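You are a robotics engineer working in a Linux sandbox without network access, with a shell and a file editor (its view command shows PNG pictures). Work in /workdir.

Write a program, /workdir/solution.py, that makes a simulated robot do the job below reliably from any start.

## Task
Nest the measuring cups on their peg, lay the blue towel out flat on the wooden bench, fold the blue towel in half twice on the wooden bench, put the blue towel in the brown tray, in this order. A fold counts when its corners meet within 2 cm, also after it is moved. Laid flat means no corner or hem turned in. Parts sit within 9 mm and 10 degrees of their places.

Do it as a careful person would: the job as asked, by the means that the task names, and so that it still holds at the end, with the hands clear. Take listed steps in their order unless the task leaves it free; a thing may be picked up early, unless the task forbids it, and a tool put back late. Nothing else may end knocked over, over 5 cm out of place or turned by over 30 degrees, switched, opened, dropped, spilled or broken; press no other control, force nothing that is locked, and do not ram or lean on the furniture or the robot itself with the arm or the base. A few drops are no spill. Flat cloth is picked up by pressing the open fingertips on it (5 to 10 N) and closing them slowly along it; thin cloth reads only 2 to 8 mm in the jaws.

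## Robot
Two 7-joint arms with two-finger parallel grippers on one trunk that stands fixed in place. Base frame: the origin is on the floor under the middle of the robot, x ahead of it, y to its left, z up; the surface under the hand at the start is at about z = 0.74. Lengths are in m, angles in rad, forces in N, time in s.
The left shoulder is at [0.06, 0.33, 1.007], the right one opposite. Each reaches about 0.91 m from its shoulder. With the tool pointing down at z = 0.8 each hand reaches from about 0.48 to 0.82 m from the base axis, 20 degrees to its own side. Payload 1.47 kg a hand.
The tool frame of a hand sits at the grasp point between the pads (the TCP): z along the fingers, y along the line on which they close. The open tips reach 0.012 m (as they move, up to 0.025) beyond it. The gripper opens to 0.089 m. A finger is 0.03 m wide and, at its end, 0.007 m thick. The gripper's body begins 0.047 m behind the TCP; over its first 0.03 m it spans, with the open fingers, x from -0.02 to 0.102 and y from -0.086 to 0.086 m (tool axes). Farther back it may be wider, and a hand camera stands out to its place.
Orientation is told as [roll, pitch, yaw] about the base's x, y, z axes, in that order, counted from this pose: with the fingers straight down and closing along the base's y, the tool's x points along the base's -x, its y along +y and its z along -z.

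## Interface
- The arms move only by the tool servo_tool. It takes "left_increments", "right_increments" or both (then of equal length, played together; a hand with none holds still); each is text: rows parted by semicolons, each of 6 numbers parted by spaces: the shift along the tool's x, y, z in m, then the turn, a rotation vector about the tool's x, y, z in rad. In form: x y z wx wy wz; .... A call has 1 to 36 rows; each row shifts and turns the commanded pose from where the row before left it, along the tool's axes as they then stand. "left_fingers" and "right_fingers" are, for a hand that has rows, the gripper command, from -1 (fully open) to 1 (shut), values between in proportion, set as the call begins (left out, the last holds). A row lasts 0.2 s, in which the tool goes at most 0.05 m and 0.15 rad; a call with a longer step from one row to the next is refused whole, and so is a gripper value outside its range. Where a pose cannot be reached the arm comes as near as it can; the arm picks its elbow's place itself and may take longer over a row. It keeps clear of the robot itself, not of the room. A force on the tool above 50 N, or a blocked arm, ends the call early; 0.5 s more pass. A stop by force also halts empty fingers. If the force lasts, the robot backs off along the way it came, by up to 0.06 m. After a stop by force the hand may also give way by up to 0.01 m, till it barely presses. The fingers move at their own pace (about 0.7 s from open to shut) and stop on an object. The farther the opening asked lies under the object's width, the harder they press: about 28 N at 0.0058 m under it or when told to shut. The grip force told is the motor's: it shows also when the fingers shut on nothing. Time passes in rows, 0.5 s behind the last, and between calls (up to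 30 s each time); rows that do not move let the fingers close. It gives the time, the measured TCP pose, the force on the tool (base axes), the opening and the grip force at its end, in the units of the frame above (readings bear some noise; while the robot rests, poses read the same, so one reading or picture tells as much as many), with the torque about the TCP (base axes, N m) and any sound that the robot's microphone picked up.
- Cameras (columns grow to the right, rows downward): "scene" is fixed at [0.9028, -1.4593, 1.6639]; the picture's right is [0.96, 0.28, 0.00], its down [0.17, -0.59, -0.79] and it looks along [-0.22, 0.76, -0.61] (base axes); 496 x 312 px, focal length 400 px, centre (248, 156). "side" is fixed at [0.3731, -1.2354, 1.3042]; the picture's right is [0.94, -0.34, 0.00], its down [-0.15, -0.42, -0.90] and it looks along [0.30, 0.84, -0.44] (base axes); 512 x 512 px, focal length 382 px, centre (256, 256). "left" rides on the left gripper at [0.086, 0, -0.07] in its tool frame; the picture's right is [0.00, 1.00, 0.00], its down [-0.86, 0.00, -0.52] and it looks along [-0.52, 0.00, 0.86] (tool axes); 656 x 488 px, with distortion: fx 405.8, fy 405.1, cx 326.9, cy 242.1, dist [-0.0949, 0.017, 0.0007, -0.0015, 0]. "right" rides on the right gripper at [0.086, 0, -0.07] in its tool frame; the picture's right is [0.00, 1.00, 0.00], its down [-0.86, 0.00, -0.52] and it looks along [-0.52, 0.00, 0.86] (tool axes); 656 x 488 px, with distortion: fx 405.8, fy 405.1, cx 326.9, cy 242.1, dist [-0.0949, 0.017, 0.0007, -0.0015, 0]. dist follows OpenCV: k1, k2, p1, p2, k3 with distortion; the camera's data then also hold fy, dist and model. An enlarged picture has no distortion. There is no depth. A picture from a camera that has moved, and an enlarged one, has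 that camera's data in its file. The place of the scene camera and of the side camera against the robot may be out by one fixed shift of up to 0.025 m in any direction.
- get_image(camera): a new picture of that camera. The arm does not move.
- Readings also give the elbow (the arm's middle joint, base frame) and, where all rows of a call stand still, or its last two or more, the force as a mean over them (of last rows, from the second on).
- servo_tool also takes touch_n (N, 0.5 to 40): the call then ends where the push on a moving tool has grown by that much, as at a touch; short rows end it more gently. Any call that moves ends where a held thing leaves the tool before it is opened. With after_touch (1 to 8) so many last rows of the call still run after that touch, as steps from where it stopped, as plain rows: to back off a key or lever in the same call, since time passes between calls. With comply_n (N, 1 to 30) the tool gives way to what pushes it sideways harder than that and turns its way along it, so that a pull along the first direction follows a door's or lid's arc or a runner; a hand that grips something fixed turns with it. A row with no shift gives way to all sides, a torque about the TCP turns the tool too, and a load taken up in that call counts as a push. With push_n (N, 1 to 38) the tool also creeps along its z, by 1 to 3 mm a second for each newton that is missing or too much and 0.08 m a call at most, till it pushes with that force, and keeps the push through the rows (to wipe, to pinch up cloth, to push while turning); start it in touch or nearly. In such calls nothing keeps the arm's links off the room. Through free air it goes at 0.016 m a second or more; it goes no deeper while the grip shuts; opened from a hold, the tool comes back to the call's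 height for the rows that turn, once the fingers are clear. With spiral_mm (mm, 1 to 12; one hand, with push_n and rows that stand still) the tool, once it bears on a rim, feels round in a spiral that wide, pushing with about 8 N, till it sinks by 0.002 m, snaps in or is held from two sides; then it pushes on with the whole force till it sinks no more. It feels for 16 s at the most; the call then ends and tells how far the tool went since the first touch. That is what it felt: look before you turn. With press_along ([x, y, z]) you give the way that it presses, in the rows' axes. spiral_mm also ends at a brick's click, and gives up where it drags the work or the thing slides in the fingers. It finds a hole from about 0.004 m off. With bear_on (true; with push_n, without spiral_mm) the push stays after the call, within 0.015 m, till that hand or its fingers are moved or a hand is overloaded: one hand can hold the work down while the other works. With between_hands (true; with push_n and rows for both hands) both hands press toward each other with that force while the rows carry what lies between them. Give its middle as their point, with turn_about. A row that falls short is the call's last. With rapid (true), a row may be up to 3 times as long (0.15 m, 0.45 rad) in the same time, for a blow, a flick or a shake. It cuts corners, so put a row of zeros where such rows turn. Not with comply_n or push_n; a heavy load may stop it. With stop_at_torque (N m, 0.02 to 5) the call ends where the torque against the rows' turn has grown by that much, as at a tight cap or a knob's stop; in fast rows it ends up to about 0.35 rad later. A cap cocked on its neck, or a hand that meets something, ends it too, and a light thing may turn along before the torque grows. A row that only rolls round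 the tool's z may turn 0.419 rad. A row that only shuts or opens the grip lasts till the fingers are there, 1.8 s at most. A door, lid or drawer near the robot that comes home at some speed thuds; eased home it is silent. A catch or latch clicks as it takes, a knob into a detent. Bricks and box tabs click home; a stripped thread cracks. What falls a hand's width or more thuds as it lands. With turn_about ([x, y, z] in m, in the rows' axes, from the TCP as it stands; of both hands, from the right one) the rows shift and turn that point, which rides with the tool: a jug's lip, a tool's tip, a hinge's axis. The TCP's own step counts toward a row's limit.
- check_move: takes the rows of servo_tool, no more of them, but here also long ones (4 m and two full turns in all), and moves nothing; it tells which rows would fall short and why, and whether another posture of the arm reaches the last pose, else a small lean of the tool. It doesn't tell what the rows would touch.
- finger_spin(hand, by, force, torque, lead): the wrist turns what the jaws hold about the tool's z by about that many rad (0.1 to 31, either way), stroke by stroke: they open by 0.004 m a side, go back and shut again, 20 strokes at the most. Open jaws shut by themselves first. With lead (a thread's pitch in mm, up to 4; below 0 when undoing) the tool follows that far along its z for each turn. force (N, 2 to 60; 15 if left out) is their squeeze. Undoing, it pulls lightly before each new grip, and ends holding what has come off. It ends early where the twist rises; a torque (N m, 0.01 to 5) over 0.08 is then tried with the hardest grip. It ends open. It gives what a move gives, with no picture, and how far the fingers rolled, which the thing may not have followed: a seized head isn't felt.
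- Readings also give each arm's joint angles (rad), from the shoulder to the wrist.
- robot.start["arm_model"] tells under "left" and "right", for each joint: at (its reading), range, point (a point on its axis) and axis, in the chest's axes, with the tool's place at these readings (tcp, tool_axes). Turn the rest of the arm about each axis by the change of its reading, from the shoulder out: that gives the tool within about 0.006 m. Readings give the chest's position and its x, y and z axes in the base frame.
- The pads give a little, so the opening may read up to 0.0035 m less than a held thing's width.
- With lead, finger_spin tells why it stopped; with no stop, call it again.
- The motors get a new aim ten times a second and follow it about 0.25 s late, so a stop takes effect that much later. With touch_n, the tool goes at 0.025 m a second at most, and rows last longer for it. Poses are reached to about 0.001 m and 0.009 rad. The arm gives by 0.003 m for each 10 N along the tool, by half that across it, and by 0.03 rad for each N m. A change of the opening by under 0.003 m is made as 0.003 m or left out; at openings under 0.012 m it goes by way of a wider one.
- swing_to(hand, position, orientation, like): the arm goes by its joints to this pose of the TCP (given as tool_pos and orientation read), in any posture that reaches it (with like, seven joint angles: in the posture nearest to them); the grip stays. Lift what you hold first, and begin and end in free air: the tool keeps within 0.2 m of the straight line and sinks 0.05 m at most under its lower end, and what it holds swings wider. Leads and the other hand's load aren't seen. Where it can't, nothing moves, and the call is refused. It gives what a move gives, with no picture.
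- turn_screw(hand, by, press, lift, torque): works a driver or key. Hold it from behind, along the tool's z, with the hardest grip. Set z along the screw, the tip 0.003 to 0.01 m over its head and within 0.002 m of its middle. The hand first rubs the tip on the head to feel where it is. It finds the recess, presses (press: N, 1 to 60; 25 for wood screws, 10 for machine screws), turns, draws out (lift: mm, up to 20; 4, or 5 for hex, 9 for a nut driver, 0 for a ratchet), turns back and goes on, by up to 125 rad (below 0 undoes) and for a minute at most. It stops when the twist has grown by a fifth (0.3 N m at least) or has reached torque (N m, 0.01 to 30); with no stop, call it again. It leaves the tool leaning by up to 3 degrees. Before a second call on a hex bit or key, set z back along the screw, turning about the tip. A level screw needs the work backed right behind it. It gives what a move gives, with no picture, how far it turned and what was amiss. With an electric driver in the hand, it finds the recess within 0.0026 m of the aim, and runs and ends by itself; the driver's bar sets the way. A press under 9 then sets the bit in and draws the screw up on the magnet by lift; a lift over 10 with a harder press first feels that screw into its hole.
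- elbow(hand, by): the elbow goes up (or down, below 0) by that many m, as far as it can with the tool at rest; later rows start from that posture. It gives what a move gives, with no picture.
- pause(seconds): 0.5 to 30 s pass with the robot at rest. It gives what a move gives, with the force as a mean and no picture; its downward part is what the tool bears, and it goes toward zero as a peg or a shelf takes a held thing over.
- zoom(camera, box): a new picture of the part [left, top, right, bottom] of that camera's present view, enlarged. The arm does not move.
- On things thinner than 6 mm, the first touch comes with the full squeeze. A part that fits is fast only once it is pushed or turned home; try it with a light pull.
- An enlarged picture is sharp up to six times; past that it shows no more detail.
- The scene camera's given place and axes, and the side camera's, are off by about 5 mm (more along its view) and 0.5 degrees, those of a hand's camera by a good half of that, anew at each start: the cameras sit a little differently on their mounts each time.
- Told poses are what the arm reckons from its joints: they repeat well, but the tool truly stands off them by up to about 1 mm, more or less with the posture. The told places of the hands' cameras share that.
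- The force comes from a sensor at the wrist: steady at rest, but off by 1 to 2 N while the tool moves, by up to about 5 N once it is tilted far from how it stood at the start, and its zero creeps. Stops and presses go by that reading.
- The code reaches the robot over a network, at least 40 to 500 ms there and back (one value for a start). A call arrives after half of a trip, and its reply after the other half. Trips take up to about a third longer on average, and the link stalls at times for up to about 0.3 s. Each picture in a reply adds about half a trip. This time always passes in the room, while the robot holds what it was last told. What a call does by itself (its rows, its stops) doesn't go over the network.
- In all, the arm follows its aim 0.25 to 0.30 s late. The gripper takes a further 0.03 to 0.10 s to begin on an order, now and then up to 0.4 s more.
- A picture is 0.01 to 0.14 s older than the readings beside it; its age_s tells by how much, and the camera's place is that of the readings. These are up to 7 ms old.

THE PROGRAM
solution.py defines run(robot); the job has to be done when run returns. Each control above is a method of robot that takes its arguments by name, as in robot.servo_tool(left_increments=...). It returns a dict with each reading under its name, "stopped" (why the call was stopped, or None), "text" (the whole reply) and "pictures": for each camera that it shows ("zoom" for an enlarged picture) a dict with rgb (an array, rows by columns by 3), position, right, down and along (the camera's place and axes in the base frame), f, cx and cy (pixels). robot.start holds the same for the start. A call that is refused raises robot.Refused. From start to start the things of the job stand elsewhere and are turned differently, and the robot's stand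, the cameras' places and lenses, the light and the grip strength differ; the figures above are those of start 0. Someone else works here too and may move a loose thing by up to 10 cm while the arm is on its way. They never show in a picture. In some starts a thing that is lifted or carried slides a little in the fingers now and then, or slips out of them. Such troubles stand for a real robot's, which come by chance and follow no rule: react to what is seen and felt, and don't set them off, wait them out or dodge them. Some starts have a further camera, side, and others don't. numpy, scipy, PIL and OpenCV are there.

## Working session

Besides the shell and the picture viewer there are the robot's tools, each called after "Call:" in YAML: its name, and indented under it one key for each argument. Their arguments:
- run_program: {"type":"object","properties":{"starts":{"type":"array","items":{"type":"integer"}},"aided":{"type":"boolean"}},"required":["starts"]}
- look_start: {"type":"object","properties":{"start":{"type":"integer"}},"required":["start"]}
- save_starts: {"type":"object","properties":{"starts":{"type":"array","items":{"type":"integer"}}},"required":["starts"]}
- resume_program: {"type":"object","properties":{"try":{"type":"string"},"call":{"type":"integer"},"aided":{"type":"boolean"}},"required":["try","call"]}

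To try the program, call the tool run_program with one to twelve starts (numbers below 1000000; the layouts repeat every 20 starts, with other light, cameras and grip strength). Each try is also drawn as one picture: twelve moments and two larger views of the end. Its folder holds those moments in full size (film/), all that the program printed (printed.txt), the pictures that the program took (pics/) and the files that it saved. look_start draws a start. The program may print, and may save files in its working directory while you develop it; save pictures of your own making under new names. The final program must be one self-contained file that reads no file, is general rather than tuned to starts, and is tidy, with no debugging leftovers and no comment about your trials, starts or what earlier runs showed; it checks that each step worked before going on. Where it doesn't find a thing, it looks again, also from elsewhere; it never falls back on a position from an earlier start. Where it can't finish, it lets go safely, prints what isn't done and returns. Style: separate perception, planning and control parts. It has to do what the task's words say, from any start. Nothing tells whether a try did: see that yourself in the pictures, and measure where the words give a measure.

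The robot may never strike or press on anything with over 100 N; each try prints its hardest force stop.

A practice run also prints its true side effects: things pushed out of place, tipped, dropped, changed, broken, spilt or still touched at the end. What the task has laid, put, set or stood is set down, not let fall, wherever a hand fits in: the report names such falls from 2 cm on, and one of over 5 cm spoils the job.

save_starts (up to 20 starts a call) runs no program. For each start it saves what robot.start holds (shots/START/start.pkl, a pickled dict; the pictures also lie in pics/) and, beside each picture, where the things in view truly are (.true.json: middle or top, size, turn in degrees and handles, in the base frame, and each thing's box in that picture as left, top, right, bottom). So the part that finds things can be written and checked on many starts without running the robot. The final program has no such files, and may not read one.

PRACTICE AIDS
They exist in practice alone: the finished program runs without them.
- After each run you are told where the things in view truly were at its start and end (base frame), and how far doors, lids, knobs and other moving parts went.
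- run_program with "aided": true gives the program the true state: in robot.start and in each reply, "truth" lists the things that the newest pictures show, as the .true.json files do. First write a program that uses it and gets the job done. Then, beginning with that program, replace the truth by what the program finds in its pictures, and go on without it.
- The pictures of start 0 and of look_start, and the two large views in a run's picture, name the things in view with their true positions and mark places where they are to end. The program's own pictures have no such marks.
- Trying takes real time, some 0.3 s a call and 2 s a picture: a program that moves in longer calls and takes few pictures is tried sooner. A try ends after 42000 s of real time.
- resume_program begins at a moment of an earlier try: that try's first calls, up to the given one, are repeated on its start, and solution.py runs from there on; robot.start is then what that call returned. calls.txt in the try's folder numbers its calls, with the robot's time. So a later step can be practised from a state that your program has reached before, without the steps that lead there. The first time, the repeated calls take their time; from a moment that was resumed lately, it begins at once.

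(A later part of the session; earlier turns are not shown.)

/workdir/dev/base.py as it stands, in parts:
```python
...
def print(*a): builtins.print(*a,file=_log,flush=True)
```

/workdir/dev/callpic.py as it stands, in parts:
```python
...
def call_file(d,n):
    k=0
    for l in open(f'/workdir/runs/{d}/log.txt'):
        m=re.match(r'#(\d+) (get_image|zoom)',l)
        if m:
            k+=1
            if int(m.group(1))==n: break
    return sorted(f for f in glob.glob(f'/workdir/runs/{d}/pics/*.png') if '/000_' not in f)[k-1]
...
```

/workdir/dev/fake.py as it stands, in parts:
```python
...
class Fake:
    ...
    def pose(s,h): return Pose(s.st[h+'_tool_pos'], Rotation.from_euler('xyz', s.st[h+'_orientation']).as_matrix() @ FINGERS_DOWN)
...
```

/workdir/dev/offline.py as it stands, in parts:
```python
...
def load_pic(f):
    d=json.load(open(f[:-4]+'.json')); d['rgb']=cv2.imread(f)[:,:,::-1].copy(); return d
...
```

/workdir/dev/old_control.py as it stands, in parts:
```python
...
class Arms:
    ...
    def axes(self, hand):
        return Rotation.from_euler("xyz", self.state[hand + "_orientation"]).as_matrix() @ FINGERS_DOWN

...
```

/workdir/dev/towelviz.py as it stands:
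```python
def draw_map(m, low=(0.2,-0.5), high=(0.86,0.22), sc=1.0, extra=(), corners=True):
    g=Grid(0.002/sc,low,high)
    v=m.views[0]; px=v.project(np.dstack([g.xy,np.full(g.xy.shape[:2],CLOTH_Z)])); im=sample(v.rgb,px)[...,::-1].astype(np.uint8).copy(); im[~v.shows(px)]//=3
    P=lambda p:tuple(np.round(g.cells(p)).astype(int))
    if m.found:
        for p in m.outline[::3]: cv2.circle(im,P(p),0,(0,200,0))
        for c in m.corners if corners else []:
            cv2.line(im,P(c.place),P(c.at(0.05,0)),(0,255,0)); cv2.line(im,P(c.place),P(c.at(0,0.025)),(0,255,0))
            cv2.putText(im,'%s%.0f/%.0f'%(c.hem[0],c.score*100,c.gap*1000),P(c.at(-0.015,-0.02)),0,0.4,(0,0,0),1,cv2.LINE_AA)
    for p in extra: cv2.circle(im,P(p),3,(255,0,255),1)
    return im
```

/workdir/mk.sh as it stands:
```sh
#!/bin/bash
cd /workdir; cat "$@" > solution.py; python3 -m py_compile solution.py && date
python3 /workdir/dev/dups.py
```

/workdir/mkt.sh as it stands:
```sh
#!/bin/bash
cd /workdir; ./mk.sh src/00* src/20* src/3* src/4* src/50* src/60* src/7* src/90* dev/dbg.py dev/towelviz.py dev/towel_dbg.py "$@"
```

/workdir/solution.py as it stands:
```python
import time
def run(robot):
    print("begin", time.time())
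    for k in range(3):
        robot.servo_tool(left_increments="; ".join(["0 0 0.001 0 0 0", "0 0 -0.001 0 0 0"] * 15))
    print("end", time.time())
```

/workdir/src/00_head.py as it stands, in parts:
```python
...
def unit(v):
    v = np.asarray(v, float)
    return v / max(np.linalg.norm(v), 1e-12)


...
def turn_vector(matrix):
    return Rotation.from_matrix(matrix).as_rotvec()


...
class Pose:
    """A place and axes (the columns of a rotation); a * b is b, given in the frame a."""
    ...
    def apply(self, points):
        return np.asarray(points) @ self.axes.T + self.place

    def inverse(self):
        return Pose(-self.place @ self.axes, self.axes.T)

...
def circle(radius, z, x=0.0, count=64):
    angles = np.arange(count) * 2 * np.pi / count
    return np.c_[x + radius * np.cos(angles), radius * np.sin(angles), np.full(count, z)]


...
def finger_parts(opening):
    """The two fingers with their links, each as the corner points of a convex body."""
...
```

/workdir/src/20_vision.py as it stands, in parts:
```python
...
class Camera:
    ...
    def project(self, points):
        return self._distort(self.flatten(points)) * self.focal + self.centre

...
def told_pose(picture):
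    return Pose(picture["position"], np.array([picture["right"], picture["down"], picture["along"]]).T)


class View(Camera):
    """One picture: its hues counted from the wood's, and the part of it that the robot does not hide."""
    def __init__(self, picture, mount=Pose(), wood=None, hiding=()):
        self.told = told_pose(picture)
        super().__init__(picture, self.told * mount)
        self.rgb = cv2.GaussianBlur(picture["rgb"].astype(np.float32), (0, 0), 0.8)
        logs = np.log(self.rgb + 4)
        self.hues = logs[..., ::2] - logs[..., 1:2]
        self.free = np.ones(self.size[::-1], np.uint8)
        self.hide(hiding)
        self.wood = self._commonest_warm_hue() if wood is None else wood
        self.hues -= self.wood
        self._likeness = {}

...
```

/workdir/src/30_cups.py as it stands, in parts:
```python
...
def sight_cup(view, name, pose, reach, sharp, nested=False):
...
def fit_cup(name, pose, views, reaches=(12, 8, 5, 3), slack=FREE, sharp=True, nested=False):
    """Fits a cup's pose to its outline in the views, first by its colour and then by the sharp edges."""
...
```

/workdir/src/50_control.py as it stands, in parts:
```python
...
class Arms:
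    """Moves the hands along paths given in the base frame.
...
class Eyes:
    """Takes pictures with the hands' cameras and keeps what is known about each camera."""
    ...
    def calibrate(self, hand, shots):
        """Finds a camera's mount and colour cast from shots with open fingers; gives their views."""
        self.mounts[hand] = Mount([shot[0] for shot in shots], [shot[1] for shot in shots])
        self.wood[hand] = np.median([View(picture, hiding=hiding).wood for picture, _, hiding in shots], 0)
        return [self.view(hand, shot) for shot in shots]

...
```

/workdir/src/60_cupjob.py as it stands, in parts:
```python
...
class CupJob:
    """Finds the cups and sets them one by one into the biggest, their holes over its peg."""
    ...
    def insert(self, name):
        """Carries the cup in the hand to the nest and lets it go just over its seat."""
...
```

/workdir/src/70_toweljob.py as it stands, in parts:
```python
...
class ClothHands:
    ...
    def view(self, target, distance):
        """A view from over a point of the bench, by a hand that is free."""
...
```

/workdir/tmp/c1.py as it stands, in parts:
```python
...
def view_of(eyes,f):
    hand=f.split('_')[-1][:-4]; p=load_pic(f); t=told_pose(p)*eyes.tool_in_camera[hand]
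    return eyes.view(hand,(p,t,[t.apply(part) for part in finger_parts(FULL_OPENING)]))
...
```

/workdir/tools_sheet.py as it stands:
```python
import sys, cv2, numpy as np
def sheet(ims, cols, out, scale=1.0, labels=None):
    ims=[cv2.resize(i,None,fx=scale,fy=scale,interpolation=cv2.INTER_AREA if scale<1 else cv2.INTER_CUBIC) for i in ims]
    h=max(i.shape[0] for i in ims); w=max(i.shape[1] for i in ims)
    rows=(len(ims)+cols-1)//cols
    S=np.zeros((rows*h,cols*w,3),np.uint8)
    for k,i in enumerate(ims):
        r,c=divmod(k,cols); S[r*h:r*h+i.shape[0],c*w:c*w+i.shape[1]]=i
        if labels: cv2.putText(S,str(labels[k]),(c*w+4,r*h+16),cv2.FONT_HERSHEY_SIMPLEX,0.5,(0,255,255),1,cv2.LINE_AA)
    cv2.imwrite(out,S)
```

View /workdir/tmp/a.png

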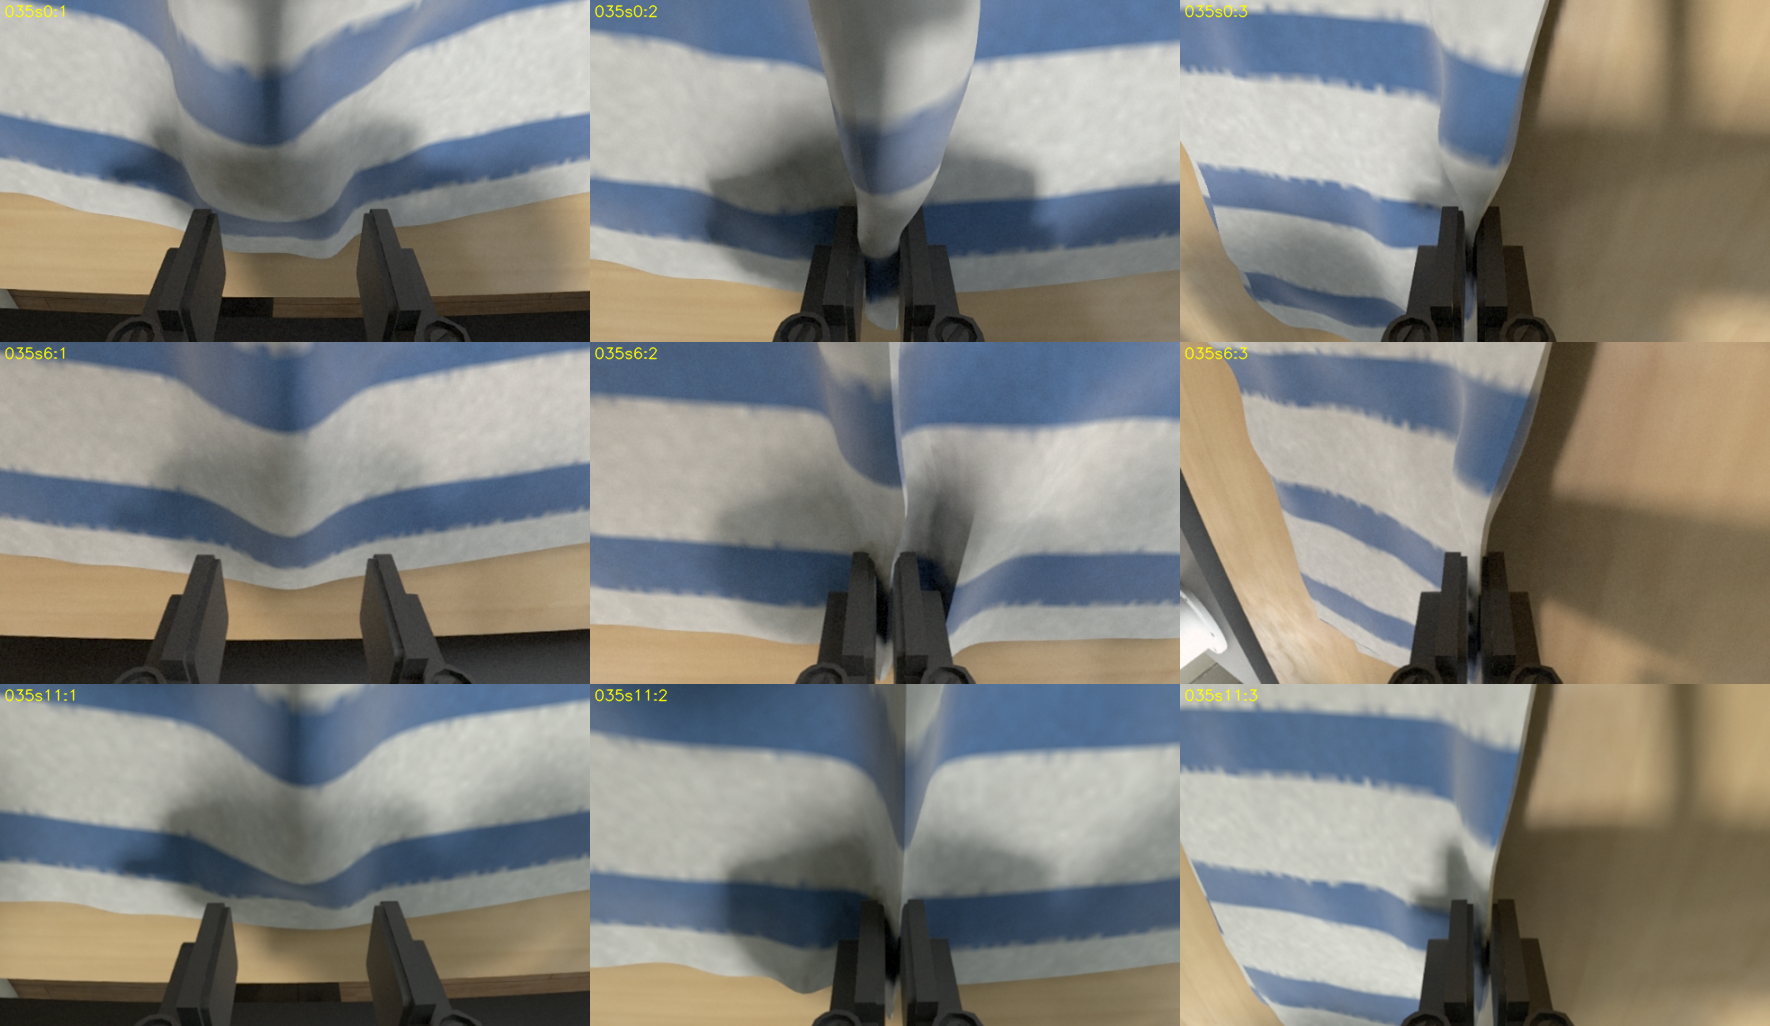

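```bash
cd /workdir; sed -n '1,/^CUPS/p' runs/035_start0/log.txt | grep -n "" | sed -n '118,215p' | cut -c1-250
```

```text
118:#81 t=116.3 w=3 servo[9]  l [0.659 0.302 0.887] [ 0.    0.03 -2.94] F[ 0.  -0.1 -0.3] op0.0200/22 q[ 0.4  0.5 -0.5  1.6  0.3  1.   0.1]  
119:#82 get_image left
120:  held white change [ -0.183   0.332   0.609  -6.969 -30.186  -1.735] share 0.82 at [589.878 287.625 867.888] tilt 0.2 yaw 11.5 | err [-3.1 -0.5  1.8] yaw 0.5 truetilt 0
121:#83 t=121.9 w=6 servo[24]  l [0.454 0.086 0.915] [ 0.01  0.03 -0.01] F[-0.1  0.2  0. ] op0.0200/21 q[ 0.5  0.1  0.   2.1  0.   1.  -2.6]  
122:#84 get_image left
123:  held white change [ -1.416  -0.292  -0.409   7.628 -19.998  -1.793] share 0.93 at [523.286  85.214 897.711] tilt 0.8 yaw 179.9 | err [3.7 0.5 7.1] yaw -0.1 truetilt 6
124:  refit teal share 0.76 at [463.193 173.971 792.396] tilt 0.1 yaw 178.6 | err [-0.6 -0.4  0.4] yaw -0.4 truetilt 0
125:#85 t=124.1 w=2 servo[7]  l [0.395 0.176 0.874] [-0.    0.05 -0.02] F[0.  0.  0.2] op0.0200/21 q[ 0.4 -0.2 -0.   2.5  0.   0.9 -2.8]  
126:#86 get_image left
127:  held white change [ -1.203  -0.082  -2.035  18.361 -46.667  -8.821] share 0.93 at [463.155 175.23  860.996] tilt 2.5 yaw 179.3 | err [ 4.2  1.  10.3] yaw 0.3 truetilt 7
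128:#87 t=125.9 w=2 servo[5] touch_n=2.5 l [0.397 0.176 0.853] [-0.01  0.09 -0.03] F[ 0.2  0.1 -0.1] op0.0200/22 q[ 0.4 -0.1 -0.   2.5  0.1  0.8 -2.8]  
129:#88 t=127.1 w=2 servo[3] touch_n=2.5 l [0.396 0.176 0.847] [-0.02  0.1  -0.03] F[-0.4  0.   0. ] op0.0200/22 q[ 0.4 -0.1 -0.   2.5  0.1  0.8 -2.8] stopped in row 3 (left hand): the force on the tool changed by as much as was asked; the commanded 
130:#89 t=128.7 w=2 servo[4]  l [0.396 0.176 0.907] [-0.02  0.09 -0.03] F[-0.3  0.2 -0.1] op0.0200/22 q[ 0.4 -0.2 -0.   2.4  0.1  1.  -2.8]  
131:#90 get_image left
132:  held white change [ -1.106  -0.132  -1.099   9.483 -55.621  -2.103] share 0.93 at [463.348 174.989 896.092] tilt 3.0 yaw 179.3 | err [ 4.7  1.6 11.9] yaw 1.3 truetilt 8
133:#91 t=130.9 w=2 servo[6]  l [0.457 0.085 0.911] [-0.03  0.15 -0.04] F[-0.2  0.2 -0.1] op0.0200/21 q[ 0.5  0.1  0.   2.   0.1  1.1 -2.7]  
134:#92 get_image left
135:  held white change [ -0.304   0.159  -0.495 -10.728 -30.372   0.305] share 0.95 at [523.717  83.749 898.942] tilt 1.0 yaw 178.9 | err [ 6.5  1.3 12.7] yaw 0.9 truetilt 11
136:  refit teal share 0.83 at [462.109 175.259 792.891] tilt 0.1 yaw 179.4 | err [1.3 0.5 0.9] yaw 0.4 truetilt 0
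137:#93 t=133.2 w=3 servo[7]  l [0.397 0.176 0.871] [-0.02  0.19 -0.03] F[-0.2  0.2  0.2] op0.0200/22 q[ 0.4 -0.1 -0.   2.4  0.1  1.  -2.8]  
138:#94 get_image left
139:  held white change [ -0.894  -0.093  -1.585 -16.739 -36.25   10.581] share 0.93 at [462.333 173.929 860.391] tilt 0.7 yaw 178.5 | err [ 6.1 -0.3 15.1] yaw 0.5 truetilt 12
140:#95 t=135.3 w=3 servo[5] touch_n=2.5 l [0.398 0.175 0.854] [-0.    0.22 -0.02] F[-0.1 -0.1  0.8] op0.0200/22 q[ 0.4 -0.  -0.   2.4  0.1  1.  -2.8] stopped in row 5 (left hand): the force on the tool changed by as much as was asked; the commanded 
141:#96 t=136.7 w=2 servo[4]  l [0.397 0.176 0.914] [-0.    0.22 -0.01] F[ 0.2 -0.1  0.1] op0.0200/22 q[ 0.4 -0.1 -0.   2.3  0.1  1.2 -2.8]  
142:#97 get_image left
143:  held white change [ -0.104  -0.118   0.176  -0.584 -12.22    4.921] share 0.93 at [462.339 174.074 901.893] tilt 0.0 yaw 179.0 | err [ 6.6 -0.3 14.5] yaw 0.0 truetilt 14
144:#98 t=138.7 w=2 servo[6]  l [0.458 0.085 0.91 ] [ 0.    0.23 -0.01] F[0.4 0.  0.4] op0.0200/22 q[ 0.5  0.2  0.   1.9  0.1  1.2 -2.7]  
145:#99 get_image left
146:  held white change [ 1.212  0.222  1.119  5.191 37.928 -9.909] share 0.95 at [524.365  84.638 892.646] tilt 0.0 yaw 179.6 | err [ 8.8  0.1 14. ] yaw 0.6 truetilt 17
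147:  refit teal share 0.82 at [457.266 175.084 791.979] tilt 0.1 yaw 179.0 | err [ 1.5 -0.5  0. ] yaw 0.0 truetilt 0
148:#100 t=140.9 w=3 servo[7]  l [0.391 0.176 0.871] [-0.    0.19 -0.02] F[0.3 0.1 0.3] op0.0200/22 q[ 0.4 -0.1 -0.   2.4  0.1  1.  -2.8]  
149:#101 get_image left
150:  held white change [ -0.753  -0.122  -0.478  -8.532 -16.996   6.336] share 0.93 at [456.607 174.665 857.255] tilt 0.0 yaw 178.8 | err [ 7.  -0.5 14.6] yaw -0.2 truetilt 13
151:#102 t=143.0 w=3 servo[5] touch_n=2.5 l [0.393 0.176 0.854] [ 0.    0.21 -0.01] F[-0.1 -0.1  1.2] op0.0200/22 q[ 0.4 -0.  -0.   2.4  0.1  1.  -2.8] stopped in row 5 (left hand): the force on the tool changed by as much as was asked; the commanded
152:#103 t=144.4 w=2 servo[4]  l [0.392 0.176 0.914] [ 0.    0.22 -0.01] F[ 0.   0.  -0.1] op0.0200/21 q[ 0.4 -0.1 -0.   2.3  0.1  1.2 -2.8]  
153:#104 get_image left
154:  held white change [ -0.36    0.086  -0.282  -3.513 -16.776  -0.553] share 0.97 at [457.621 175.349 901.31 ] tilt 0.0 yaw 179.2 | err [ 6.9 -0.2 14.9] yaw 0.2 truetilt 14
155:#105 t=146.4 w=2 servo[6]  l [0.452 0.086 0.91 ] [ 0.    0.23 -0.02] F[ 0.   0.  -0.1] op0.0200/22 q[ 0.5  0.2  0.1  2.   0.1  1.2 -2.7]  
156:#106 get_image left
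157:  held white change [ 0.027 -0.134  0.179 16.685 -7.983 -2.389] share 0.97 at [517.167  84.893 896.271] tilt 0.0 yaw 179.1 | err [ 7.4 -0.2 14. ] yaw 0.1 truetilt 14
158:  refit teal share 0.78 at [450.429 175.66  792.525] tilt 0.1 yaw 177.7 | err [1.7 0.7 0.5] yaw -0.3 truetilt 0
159:#107 t=148.6 w=3 servo[7]  l [0.385 0.179 0.87 ] [-0.01  0.24 -0.05] F[0.  0.2 0.2] op0.0200/21 q[ 0.4 -0.1  0.   2.4  0.1  1.1 -2.9]  
160:#108 get_image left
161:  held white change [ -0.817   0.082  -0.58   -1.812 -32.822  -2.28 ] share 0.97 at [449.797 176.563 859.471] tilt 0.0 yaw 177.7 | err [ 6.5  0.2 14.3] yaw 0.7 truetilt 13
162:#109 t=150.7 w=3 servo[5] touch_n=2.5 l [0.387 0.178 0.855] [-0.01  0.26 -0.05] F[ 0.  -0.2  0.5] op0.0200/22 q[ 0.4 -0.   0.   2.4  0.1  1.  -2.9] stopped in row 5 (left hand): the force on the tool changed by as much as was asked; the commanded
163:#110 t=152.2 w=2 servo[4]  l [0.387 0.179 0.914] [-0.01  0.26 -0.05] F[0.4 0.  0.2] op0.0200/22 q[ 0.4 -0.1  0.   2.3  0.1  1.2 -2.9]  
164:#111 get_image left
165:  held white change [ -0.307   0.054  -0.297  -7.919 -18.495   0.789] share 0.95 at [451.244 176.11  902.398] tilt 0.0 yaw 177.7 | err [ 6.7  0.6 14.6] yaw 0.7 truetilt 14
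166:#112 t=153.5 w=1 servo[1]  l [0.387 0.178 0.954] [-0.01  0.27 -0.05] F[0.1 0.  0.1] op0.0200/22 q[ 0.4 -0.1  0.   2.2  0.1  1.3 -2.8]  
167:#113 t=158.9 w=6 servo[24]  l [0.742 0.196 0.914] [0.   0.29 2.95] F[-1.6  0.  -0.6] op0.0200/22 q[ 0.4  0.6 -0.2  1.4  0.2  0.8 -0.1]  
168:#114 t=163.1 w=5 servo[3] touch_n=2 l [0.741 0.197 0.834] [0.   0.29 2.94] F[-1.8 -0.1 -0.1] op0.0200/22 q[ 0.4  0.7 -0.2  1.5  0.3  0.7 -0.2] stopped in row 2 (left hand): the force on the tool changed by as much as was asked; the commanded pose
169:#115 t=164.1 w=1 servo[1] left_fin=0.06 l [0.741 0.197 0.834] [0.   0.29 2.94] F[-1.4  0.  -0.4] op0.0420/0 q[ 0.4  0.7 -0.2  1.5  0.3  0.7 -0.2]  
170:#116 t=165.5 w=1 servo[4]  l [0.724 0.2   0.892] [-0.    0.28  2.94] F[-1.2  0.1 -0.6] op0.0420/0 q[ 0.4  0.6 -0.3  1.5  0.2  0.7 -0.1]  
171:#117 t=167.4 w=1 servo[6] left_fin=-1.0 l [0.709 0.203 0.984] [0.   0.   2.95] F[-0.5  0.1  0.2] op0.0884/0 q[ 0.3  0.8 -0.3  0.9  0.2  1.5 -0.1]  
172:#118 get_image left
173:  refit white share 0.29 at [683.665 208.97  817.728] tilt 27.3 yaw -15.4 | err [-31.    8.8  22. ] yaw 0.6 truetilt 31
174:#119 t=170.3 w=2 servo[6] left_fin=-1.0 l [0.627 0.22  1.093] [-0.    0.37  2.95] F[-1.9  0.1 -0.6] op0.0884/0 q[ 0.5  0.1 -0.3  1.7  0.   1.  -0. ]  
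175:#120 get_image left
176:  search white share 0.97 at [714.373 200.357 814.405] tilt 33.3 yaw -15.0 | err [-3.8  2.  16.3] yaw 1.0 truetilt 31
177:#121 t=173.1 w=2 servo[6] left_fin=-1.0 l [0.724 0.197 0.964] [-0.01  0.1   2.88] F[-0.8  0.2 -0.2] op0.0884/0 q[ 0.3  0.7 -0.2  1.1  0.2  1.3 -0.1]  
178:#122 get_image left
179:  refit white share 0.97 at [715.359 199.717 797.792] tilt 30.7 yaw -15.4 | err [-1.3  0.5  0.7] yaw 0.6 truetilt 31
180:  hold None
181:  hold None
182:#123 t=177.1 w=3 servo[6] left_fin=-1.0 l [0.724 0.196 0.948] [-0.01  0.1   2.87] F[-0.8  0.3  0.2] op0.0884/0 q[ 0.3  0.7 -0.2  1.1  0.2  1.2 -0.2]  
183:#124 get_image left
184:  refit white share 0.96 at [715.237 200.093 797.455] tilt 30.9 yaw -15.4 | err [-1.5  0.8  0.3] yaw 0.6 truetilt 31
185:  hold None
186:  hold None
187:#125 t=181.7 w=3 servo[6] left_fin=-1.0 l [0.725 0.196 0.946] [-0.01  0.1   2.87] F[-0.8 -0.1  0. ] op0.0884/0 q[ 0.3  0.7 -0.2  1.1  0.2  1.2 -0.2]  
188:#126 get_image left
189:  refit white share 0.98 at [715.569 199.864 797.941] tilt 30.9 yaw -15.5 | err [-1.2  0.6  0.8] yaw 0.5 truetilt 31
190:  hold None
191:  hold None
192:#127 t=185.6 w=2 servo[6] left_fin=-1.0 l [0.725 0.196 0.946] [-0.01  0.1   2.87] F[-0.8  0.  -0.2] op0.0884/0 q[ 0.3  0.7 -0.2  1.1  0.2  1.2 -0.2]  
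193:#128 get_image left
194:  refit white share 0.98 at [715.448 199.844 797.886] tilt 30.7 yaw -15.5 | err [-1.2  0.6  0.8] yaw 0.5 truetilt 31
195:  hold None
196:  hold None
197:#129 t=189.6 w=2 servo[6] left_fin=-1.0 l [0.725 0.196 0.947] [-0.01  0.1   2.87] F[-0.8  0.3  0.2] op0.0884/0 q[ 0.3  0.7 -0.2  1.1  0.2  1.2 -0.2]  
198:#130 get_image left
199:  refit white share 0.96 at [715.441 199.886 797.703] tilt 30.7 yaw -15.5 | err [-1.2  0.7  0.6] yaw 0.5 truetilt 31
200:  hold None
201:  hold None
202:CUPS False
```

```bash
cd /workdir; cat dev/callpic.py; cat dev/offline.py; sed -n '108,118p' runs/035_start0/log.txt | cut -c1-250; grep -h "  held" runs/03[45]_start*/log.txt | awk '{print $2}' | sort | uniq -c;  grep -h "  held" runs/03[0-5]_start*/log.txt | sed -E 's/.*held ([a-z]+) change \[([^]]*)\] share ([0-9.]+).*tilt ([0-9.]+) yaw.*err \[([^]]*)\].*truetilt (.*)/\1 \3 \4 \6 \5 \2/' | awk '{d=$3-$4; if (d>3||d<-3|| $7>4 || $7<-4) print}' | head -60
```

```text
# usage: callpic.py cols scale l:t:r:b run_start:call ...  (the picture that a logged get_image call took)
import sys,glob,re,cv2
sys.path.insert(0,'/workdir'); from tools_sheet import sheet
def call_file(d,n):
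    k=0
    for l in open(f'/workdir/runs/{d}/log.txt'):
        m=re.match(r'#(\d+) (get_image|zoom)',l)
        if m:
            k+=1
            if int(m.group(1))==n: break
    return sorted(f for f in glob.glob(f'/workdir/runs/{d}/pics/*.png') if '/000_' not in f)[k-1]
if __name__=='__main__':
    l,t,r,b=map(int,sys.argv[3].split(':')); ims=[]
    for a in sys.argv[4:]:
        d,n=a.split(':'); ims.append(cv2.imread(call_file(d.replace('s','_start'),int(n)))[t:b,l:r])
    sheet(ims,int(sys.argv[1]),'/workdir/tmp/a.png',float(sys.argv[2]),sys.argv[4:])
import sys; sys.path.insert(0,"/workdir")
from tools_sheet import sheet
import json, glob, pickle
np.set_printoptions(precision=3, suppress=True, linewidth=200)
def load_pic(f):
    d=json.load(open(f[:-4]+'.json')); d['rgb']=cv2.imread(f)[:,:,::-1].copy(); return d
def ortho(v,x0=0.2,x1=0.9,y0=-0.5,y1=0.25,res=0.001,z=0.741):
    X,Y=np.meshgrid(np.arange(x0,x1,res),np.arange(y0,y1,res),indexing='ij')
    uv=v.project(np.stack([X,Y,np.full_like(X,z)],-1)).astype(np.float32)
    return cv2.remap(v.rgb,uv[...,0],uv[...,1],cv2.INTER_CUBIC)
#74 t=106.5 w=1 servo[6] left_fin=-1.0 l [0.657 0.331 0.956] [-0.    0.   -2.93] F[-0.7 -0.1  0.1] op0.0888/0 q[ 0.4  0.5 -0.5  1.5  0.2  1.2  0.1]  
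#75 get_image left
  refit white share 0.85 at [628.852 323.766 793.515] tilt 0.6 yaw 11.7 | err [-0.8  0.7  1.9] yaw 0.7 truetilt 0
  hold (array([0.07 , 0.   , 0.018]), array([ 1., -0.,  0.]), array([ 0.,  0., -1.]), array([-0.01 ,  0.726, -0.001,  1.457, -0.004,  0.949,  0.195]))
#76 t=108.8 w=2 servo[6] left_fin=0.06 l [0.697 0.338 0.863] [-0.    0.01 -2.93] F[-0.3  0.3 -0.1] op0.0423/0 q[ 0.3  0.7 -0.5  1.4  0.3  1.1  0. ]  
#77 t=109.8 w=1 servo[1]  l [0.696 0.338 0.862] [-0.    0.02 -2.94] F[-0.7  0.   0. ] op0.0423/0 q[ 0.3  0.7 -0.5  1.4  0.3  1.1  0. ]  
#78 get_image left
  pregrasp white share 0.82 at [628.645 323.165 792.602] tilt 1.3 yaw 11.5 | err [-0.8 -0.1  1.5] yaw 0.5 truetilt 0
#79 t=112.6 w=2 servo[5] touch_n=4 l [0.697 0.337 0.812] [ 0.    0.02 -2.94] F[-0.2  0.1  0.6] op0.0423/0 q[ 0.3  0.8 -0.4  1.5  0.4  1.  -0. ]  
#80 t=113.8 w=1 servo[1] left_fin=0.73 l [0.697 0.337 0.812] [ 0.01  0.02 -2.94] F[-0.4 -0.2  0.4] op0.0200/21 q[ 0.3  0.8 -0.4  1.5  0.4  1.  -0. ]  
#81 t=116.3 w=3 servo[9]  l [0.659 0.302 0.887] [ 0.    0.03 -2.94] F[ 0.  -0.1 -0.3] op0.0200/22 q[ 0.4  0.5 -0.5  1.6  0.3  1.   0.1]  
     72 orange
     72 pink
     83 white
     75 yellow
white 0.85 3.0 0 -3.  -0.6  4.7  -0.665   0.041  -1.462  -4.118 -67.032   8.351
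yellow 0.73 3.8 0  0.4 -0.7 -1.7  -2.623  -2.457   3.442  -3.286 -53.764 -39.807
yellow 0.77 3.4 0  0.1 -1.1 -0.7  -2.395   0.653   3.391  -6.853 -53.432   5.745
white 0.90 4.8 1 -4.9 -0.3  5.5   -2.586   -0.053   -0.486   -7.38  -106.566    6.309
white 1.00 0.0 5 3.4 1.  4.9  -1.823   0.272  -0.046   8.838  -0.031 -12.825
white 0.97 0.0 5 3.2 0.8 6.3 -0.33  -0.099 -0.794  7.711 -9.148 -1.773
yellow 0.64 6.3 3  0.7 -0.6 -1.8  -2.651  -2.556   3.404  -2.733 -55.236 -41.011
yellow 0.73 1.6 6  0.3 -0.4 -1.8  0.822 -0.131  0.243 -2.745 34.186 -3.384
white 0.85 0.0 4  1.6  0.  -2.6 -0.105  0.324  0.257 -2.647 -4.089  3.318
white 0.93 0.8 6 3.7 0.5 7.1  -1.416  -0.292  -0.409   7.628 -19.998  -1.793
white 0.93 2.5 7  4.2  1.  10.3  -1.203  -0.082  -2.035  18.361 -46.667  -8.821
white 0.93 3.0 8  4.7  1.6 11.9  -1.106  -0.132  -1.099   9.483 -55.621  -2.103
white 0.95 1.0 11  6.5  1.3 12.7  -0.304   0.159  -0.495 -10.728 -30.372   0.305
white 0.93 0.7 12  6.1 -0.3 15.1  -0.894  -0.093  -1.585 -16.739 -36.25   10.581
white 0.93 0.0 14  6.6 -0.3 14.5  -0.104  -0.118   0.176  -0.584 -12.22    4.921
white 0.95 0.0 17  8.8  0.1 14.   1.212  0.222  1.119  5.191 37.928 -9.909
white 0.93 0.0 13  7.  -0.5 14.6  -0.753  -0.122  -0.478  -8.532 -16.996   6.336
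white 0.97 0.0 14  6.9 -0.2 14.9  -0.36    0.086  -0.282  -3.513 -16.776  -0.553
white 0.97 0.0 14  7.4 -0.2 14.   0.027 -0.134  0.179 16.685 -7.983 -2.389
white 0.97 0.0 13  6.5  0.2 14.3  -0.817   0.082  -0.58   -1.812 -32.822  -2.28 
white 0.95 0.0 14  6.7  0.6 14.6  -0.307   0.054  -0.297  -7.919 -18.495   0.789
orange 1.00 4.8 1 -0.4  0.8 -3.8  1.557 -1.733  1.945 69.096 55.074  5.162
orange 1.00 1.8 5 -0.1  1.5 -2.6  -0.363  -0.717  -0.695  32.924 -17.477   2.561
white 0.91 3.8 0  0.6 -1.1 -1.9  -1.792  -0.056   4.354 -17.608 -67.639  -6.357
```

```bash
cd /workdir; python3 dev/callpic.py 3 0.95 0:0:656:488 035s0:78 035s0:82 035s0:84 035s0:86 035s0:97 035s0:111
```

```text
(no output)
```

View /workdir/tmp/a.png

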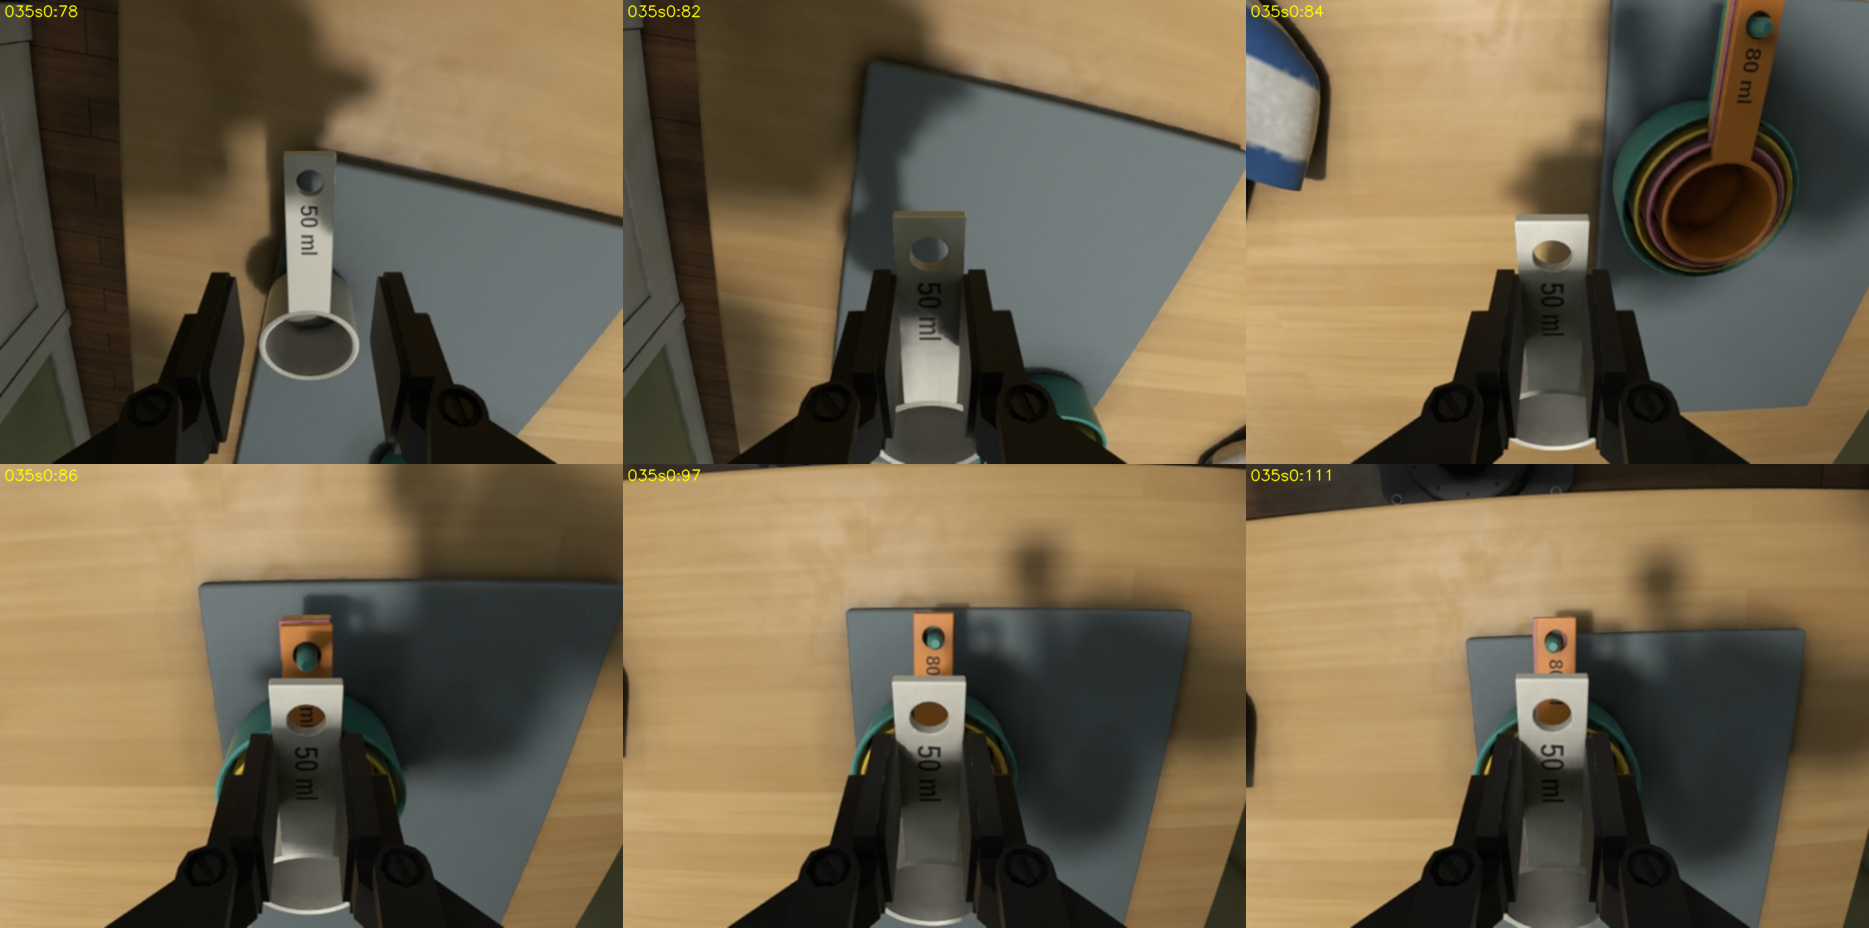

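```bash
cd /workdir; ./mkt.sh >/dev/null; cat > tmp/held1.py <<'EOF'
import os,sys,re
os.chdir('/workdir/tmp')
exec(open('/workdir/solution.py').read()); exec(open('/workdir/dev/offline.py').read())
sys.path.insert(0,'/workdir/dev'); from callpic import call_file
def eyes_of(run, hand='left'):
    s=int(run.split('start')[1]); first=pickle.load(open('/workdir/shots/%d/start.pkl'%s,'rb'))
    class R: start=first
    arms=Arms(R); eyes=Eyes(arms)
    pics=[load_pic(f) for f in sorted(glob.glob('/workdir/runs/%s/pics/*_%s.png'%(run,hand)))[1:5]]
    tools=[told_pose(p)*eyes.tool_in_camera[hand] for p in pics]
    views=eyes.calibrate(hand,[(p,t,[t.apply(part) for part in finger_parts(FULL_OPENING)]) for p,t in zip(pics,tools)])[1:]
    CupJob(arms,eyes,views)
    return eyes
def held_view(eyes,run,n):
    p=load_pic(call_file(run,n)); t=told_pose(p)*eyes.tool_in_camera['left']
    return eyes.view('left',(p,t,[t.apply(part) for part in finger_parts(0.02)]))
if __name__=='__main__':
    run='035_start0'; eyes=eyes_of(run)
    hold=Pose([0.07,0,0.018],np.diag([1.,-1,-1])); ims=[]
    for n in (82,84,86,90,92,94):
        v=held_view(eyes,run,n)
        cup=fit_cup('white',v.tool*hold.inverse(),[v],(40,25,15,8,4),NEAR); hold=cup.pose.inverse()*v.tool
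        print(n,cup.share,hold.place*1000,np.degrees(turn_vector(hold.axes@np.diag([1.,-1,-1]))))
        im=v.rgb[...,::-1].astype(np.uint8).copy(); im[v.free==0]//=3; im=cv2.resize(im,None,fx=2,fy=2)
        s=sight_cup(v,'white',cup.pose,5,False)
        for p,q,w in zip(v.project(cup.pose.apply(s.points)),s.pixels,s.weights): cv2.circle(im,tuple((2*p).astype(int)),1,(0,0,255)); cv2.circle(im,tuple((2*q).astype(int)),1,(0,int(255*w),0))
        ims.append(im[400:,450:850])
    sheet(ims,6,'/workdir/tmp/a.png',0.8)
EOF
python3 tmp/held1.py
```

```text
82 0.85 [69.778  0.406 18.113] [-0.831 -1.906  0.137]
84 0.925 [68.747  0.029 18.39 ] [-0.096 -2.588 -0.098]
86 0.925 [67.838 -0.027 16.866] [ 0.262 -4.293 -0.282]
90 0.925 [66.5   -0.109 15.355] [ 1.236 -8.059 -0.713]
92 0.95 [66.07   0.017 14.648] [  0.88  -10.294  -0.725]
94 0.95 [65.146 -0.108 13.023] [  0.276 -12.486  -0.112]
```

View /workdir/tmp/a.png

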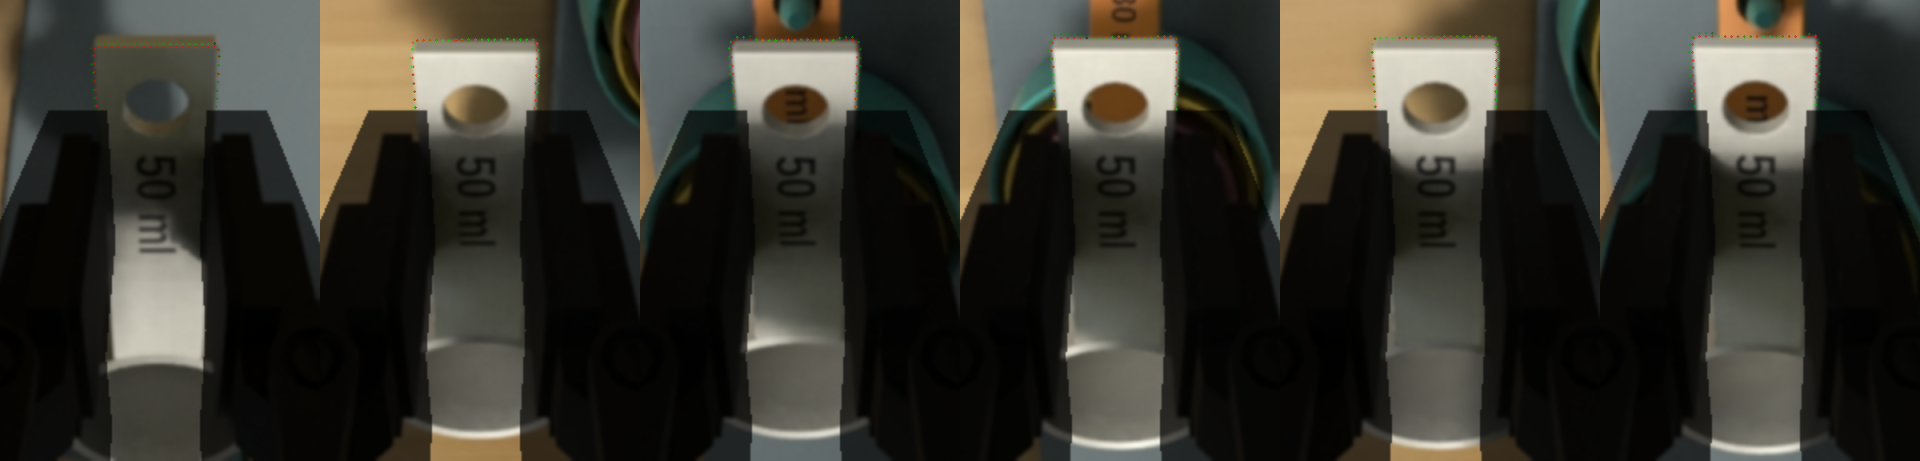

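```bash
cd /workdir; cat > tmp/held2.py <<'EOF'
import sys; sys.argv=['x']
src=open('/workdir/tmp/held1.py').read().split("if __name__")[0]; exec(src)
import ast
def cases():
    out=[]
    for d in sorted(glob.glob('/workdir/runs/03[45]_start*')):
        run=os.path.basename(d); L=open(d+'/log.txt').read().split('\n'); seq=None; eyes=None
        for i,l in enumerate(L):
            if l.startswith('  hold (array'):
                a=[np.array(ast.literal_eval(re.sub(r'\s','',x))) for x in re.findall(r'array\((\[[^\]]*\])',l)[:3]]
                x=unit(a[1]); z=unit(a[2]-x*(a[2]@x)); seq=dict(run=run,hold=Pose(a[0],np.array([x,np.cross(z,x),z]).T),items=[]); out.append(seq)
            m=re.match(r'  held (\w+) change .* share (\S+) at \[(.*?)\] tilt (\S+) yaw (\S+) \| err \[(.*?)\] yaw (\S+) truetilt (\S+)',l)
            if m:
                n=int(re.match(r'#(\d+)',L[i-1]).group(1)); eyes=eyes or eyes_of(run)
                seq['name']=m.group(1); seq['items'].append(dict(n=n,view=held_view(eyes,run,n),place=np.array(m.group(3).split(),float)/1000,tilt=float(m.group(4)),err=np.array(m.group(6).split(),float),truetilt=float(m.group(8) if m.group(8)!='None' else 0)))
    return [s for s in out if s['items']]
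C=cases()
# true middle from a replay of the old fit
for s in C:
    hold=s['hold']
    for it in s['items']:
        v=it['view']; cup=fit_cup(s['name'],v.tool*hold.inverse(),[v],(40,25,15,8,4),NEAR)
        if cup.share>SEEN: hold=cup.pose.inverse()*v.tool
        mid=Pose(it['place'],cup.pose.axes).apply([(HANDLE_END-CUP_RADIUS[s['name']])/2,0,-CUP_HEIGHT/2])
        it['true']=mid-it['err']/1000; it['tool']=v.tool
        it['view']=(v.__dict__)
        for k in ('_likeness',): it['view'][k]={}
def plain(x):
    if isinstance(x,Pose): return ('P',x.place,x.axes)
    if isinstance(x,dict): return {k:plain(v) for k,v in x.items()}
    if isinstance(x,list): return [plain(v) for v in x]
    if isinstance(x,np.ndarray) and x.dtype==np.float32 and x.ndim==3: return x.astype(np.float16)
    return x
pickle.dump(plain(C),open('/workdir/tmp/held.pkl','wb')); print(len(C),sum(len(s['items']) for s in C))
EOF
time python3 tmp/held2.py; ls -la tmp/held.pkl; free -g
```

```text
-rw-r--r-- 1 agent agent 697467019 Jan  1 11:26 tmp/held.pkl
               total        used        free      shared  buff/cache   available
Mem:               3           0           3           0           0           3
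Swap:              0           0           0bash: 15040 Killed                     python3 tmp/held2.py

real	2m10.969s
user	1m12.153s
sys	0m33.492s
```

```bash
cd /workdir; rm tmp/held.pkl; python3 - <<'EOF'
s=open('tmp/held2.py').read()
s=s.replace("view=held_view(eyes,run,n),","file=call_file(run,n),mount=eyes.mounts['left'].pose,wood=eyes.wood['left'],tic=eyes.tool_in_camera['left'],")
s=s.replace("v=it['view']; cup","v=view_of(it); cup").replace("""        it['view']=(v.__dict__)
        for k in ('_likeness',): it['view'][k]={}
""","")
s=s.replace("C=cases()","""def view_of(it):
    p=load_pic(it['file']); t=told_pose(p)*it['tic']
    v=View(p,it['mount'],it['wood'],[t.apply(part) for part in finger_parts(0.02)]); v.tool=t; return v
C=cases()""")
open('tmp/held2.py','w').write(s)
EOF
time python3 tmp/held2.py; ls -la tmp/held.pkl; df -h /workdir | tail -1
```

```text
97 302
-rw-r--r-- 1 agent agent 204164 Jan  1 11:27 tmp/held.pkl
/dev/vda        252G  4.3G   77G   6% /
real	0m56.681s
user	1m10.354s
sys	0m0.949s
```

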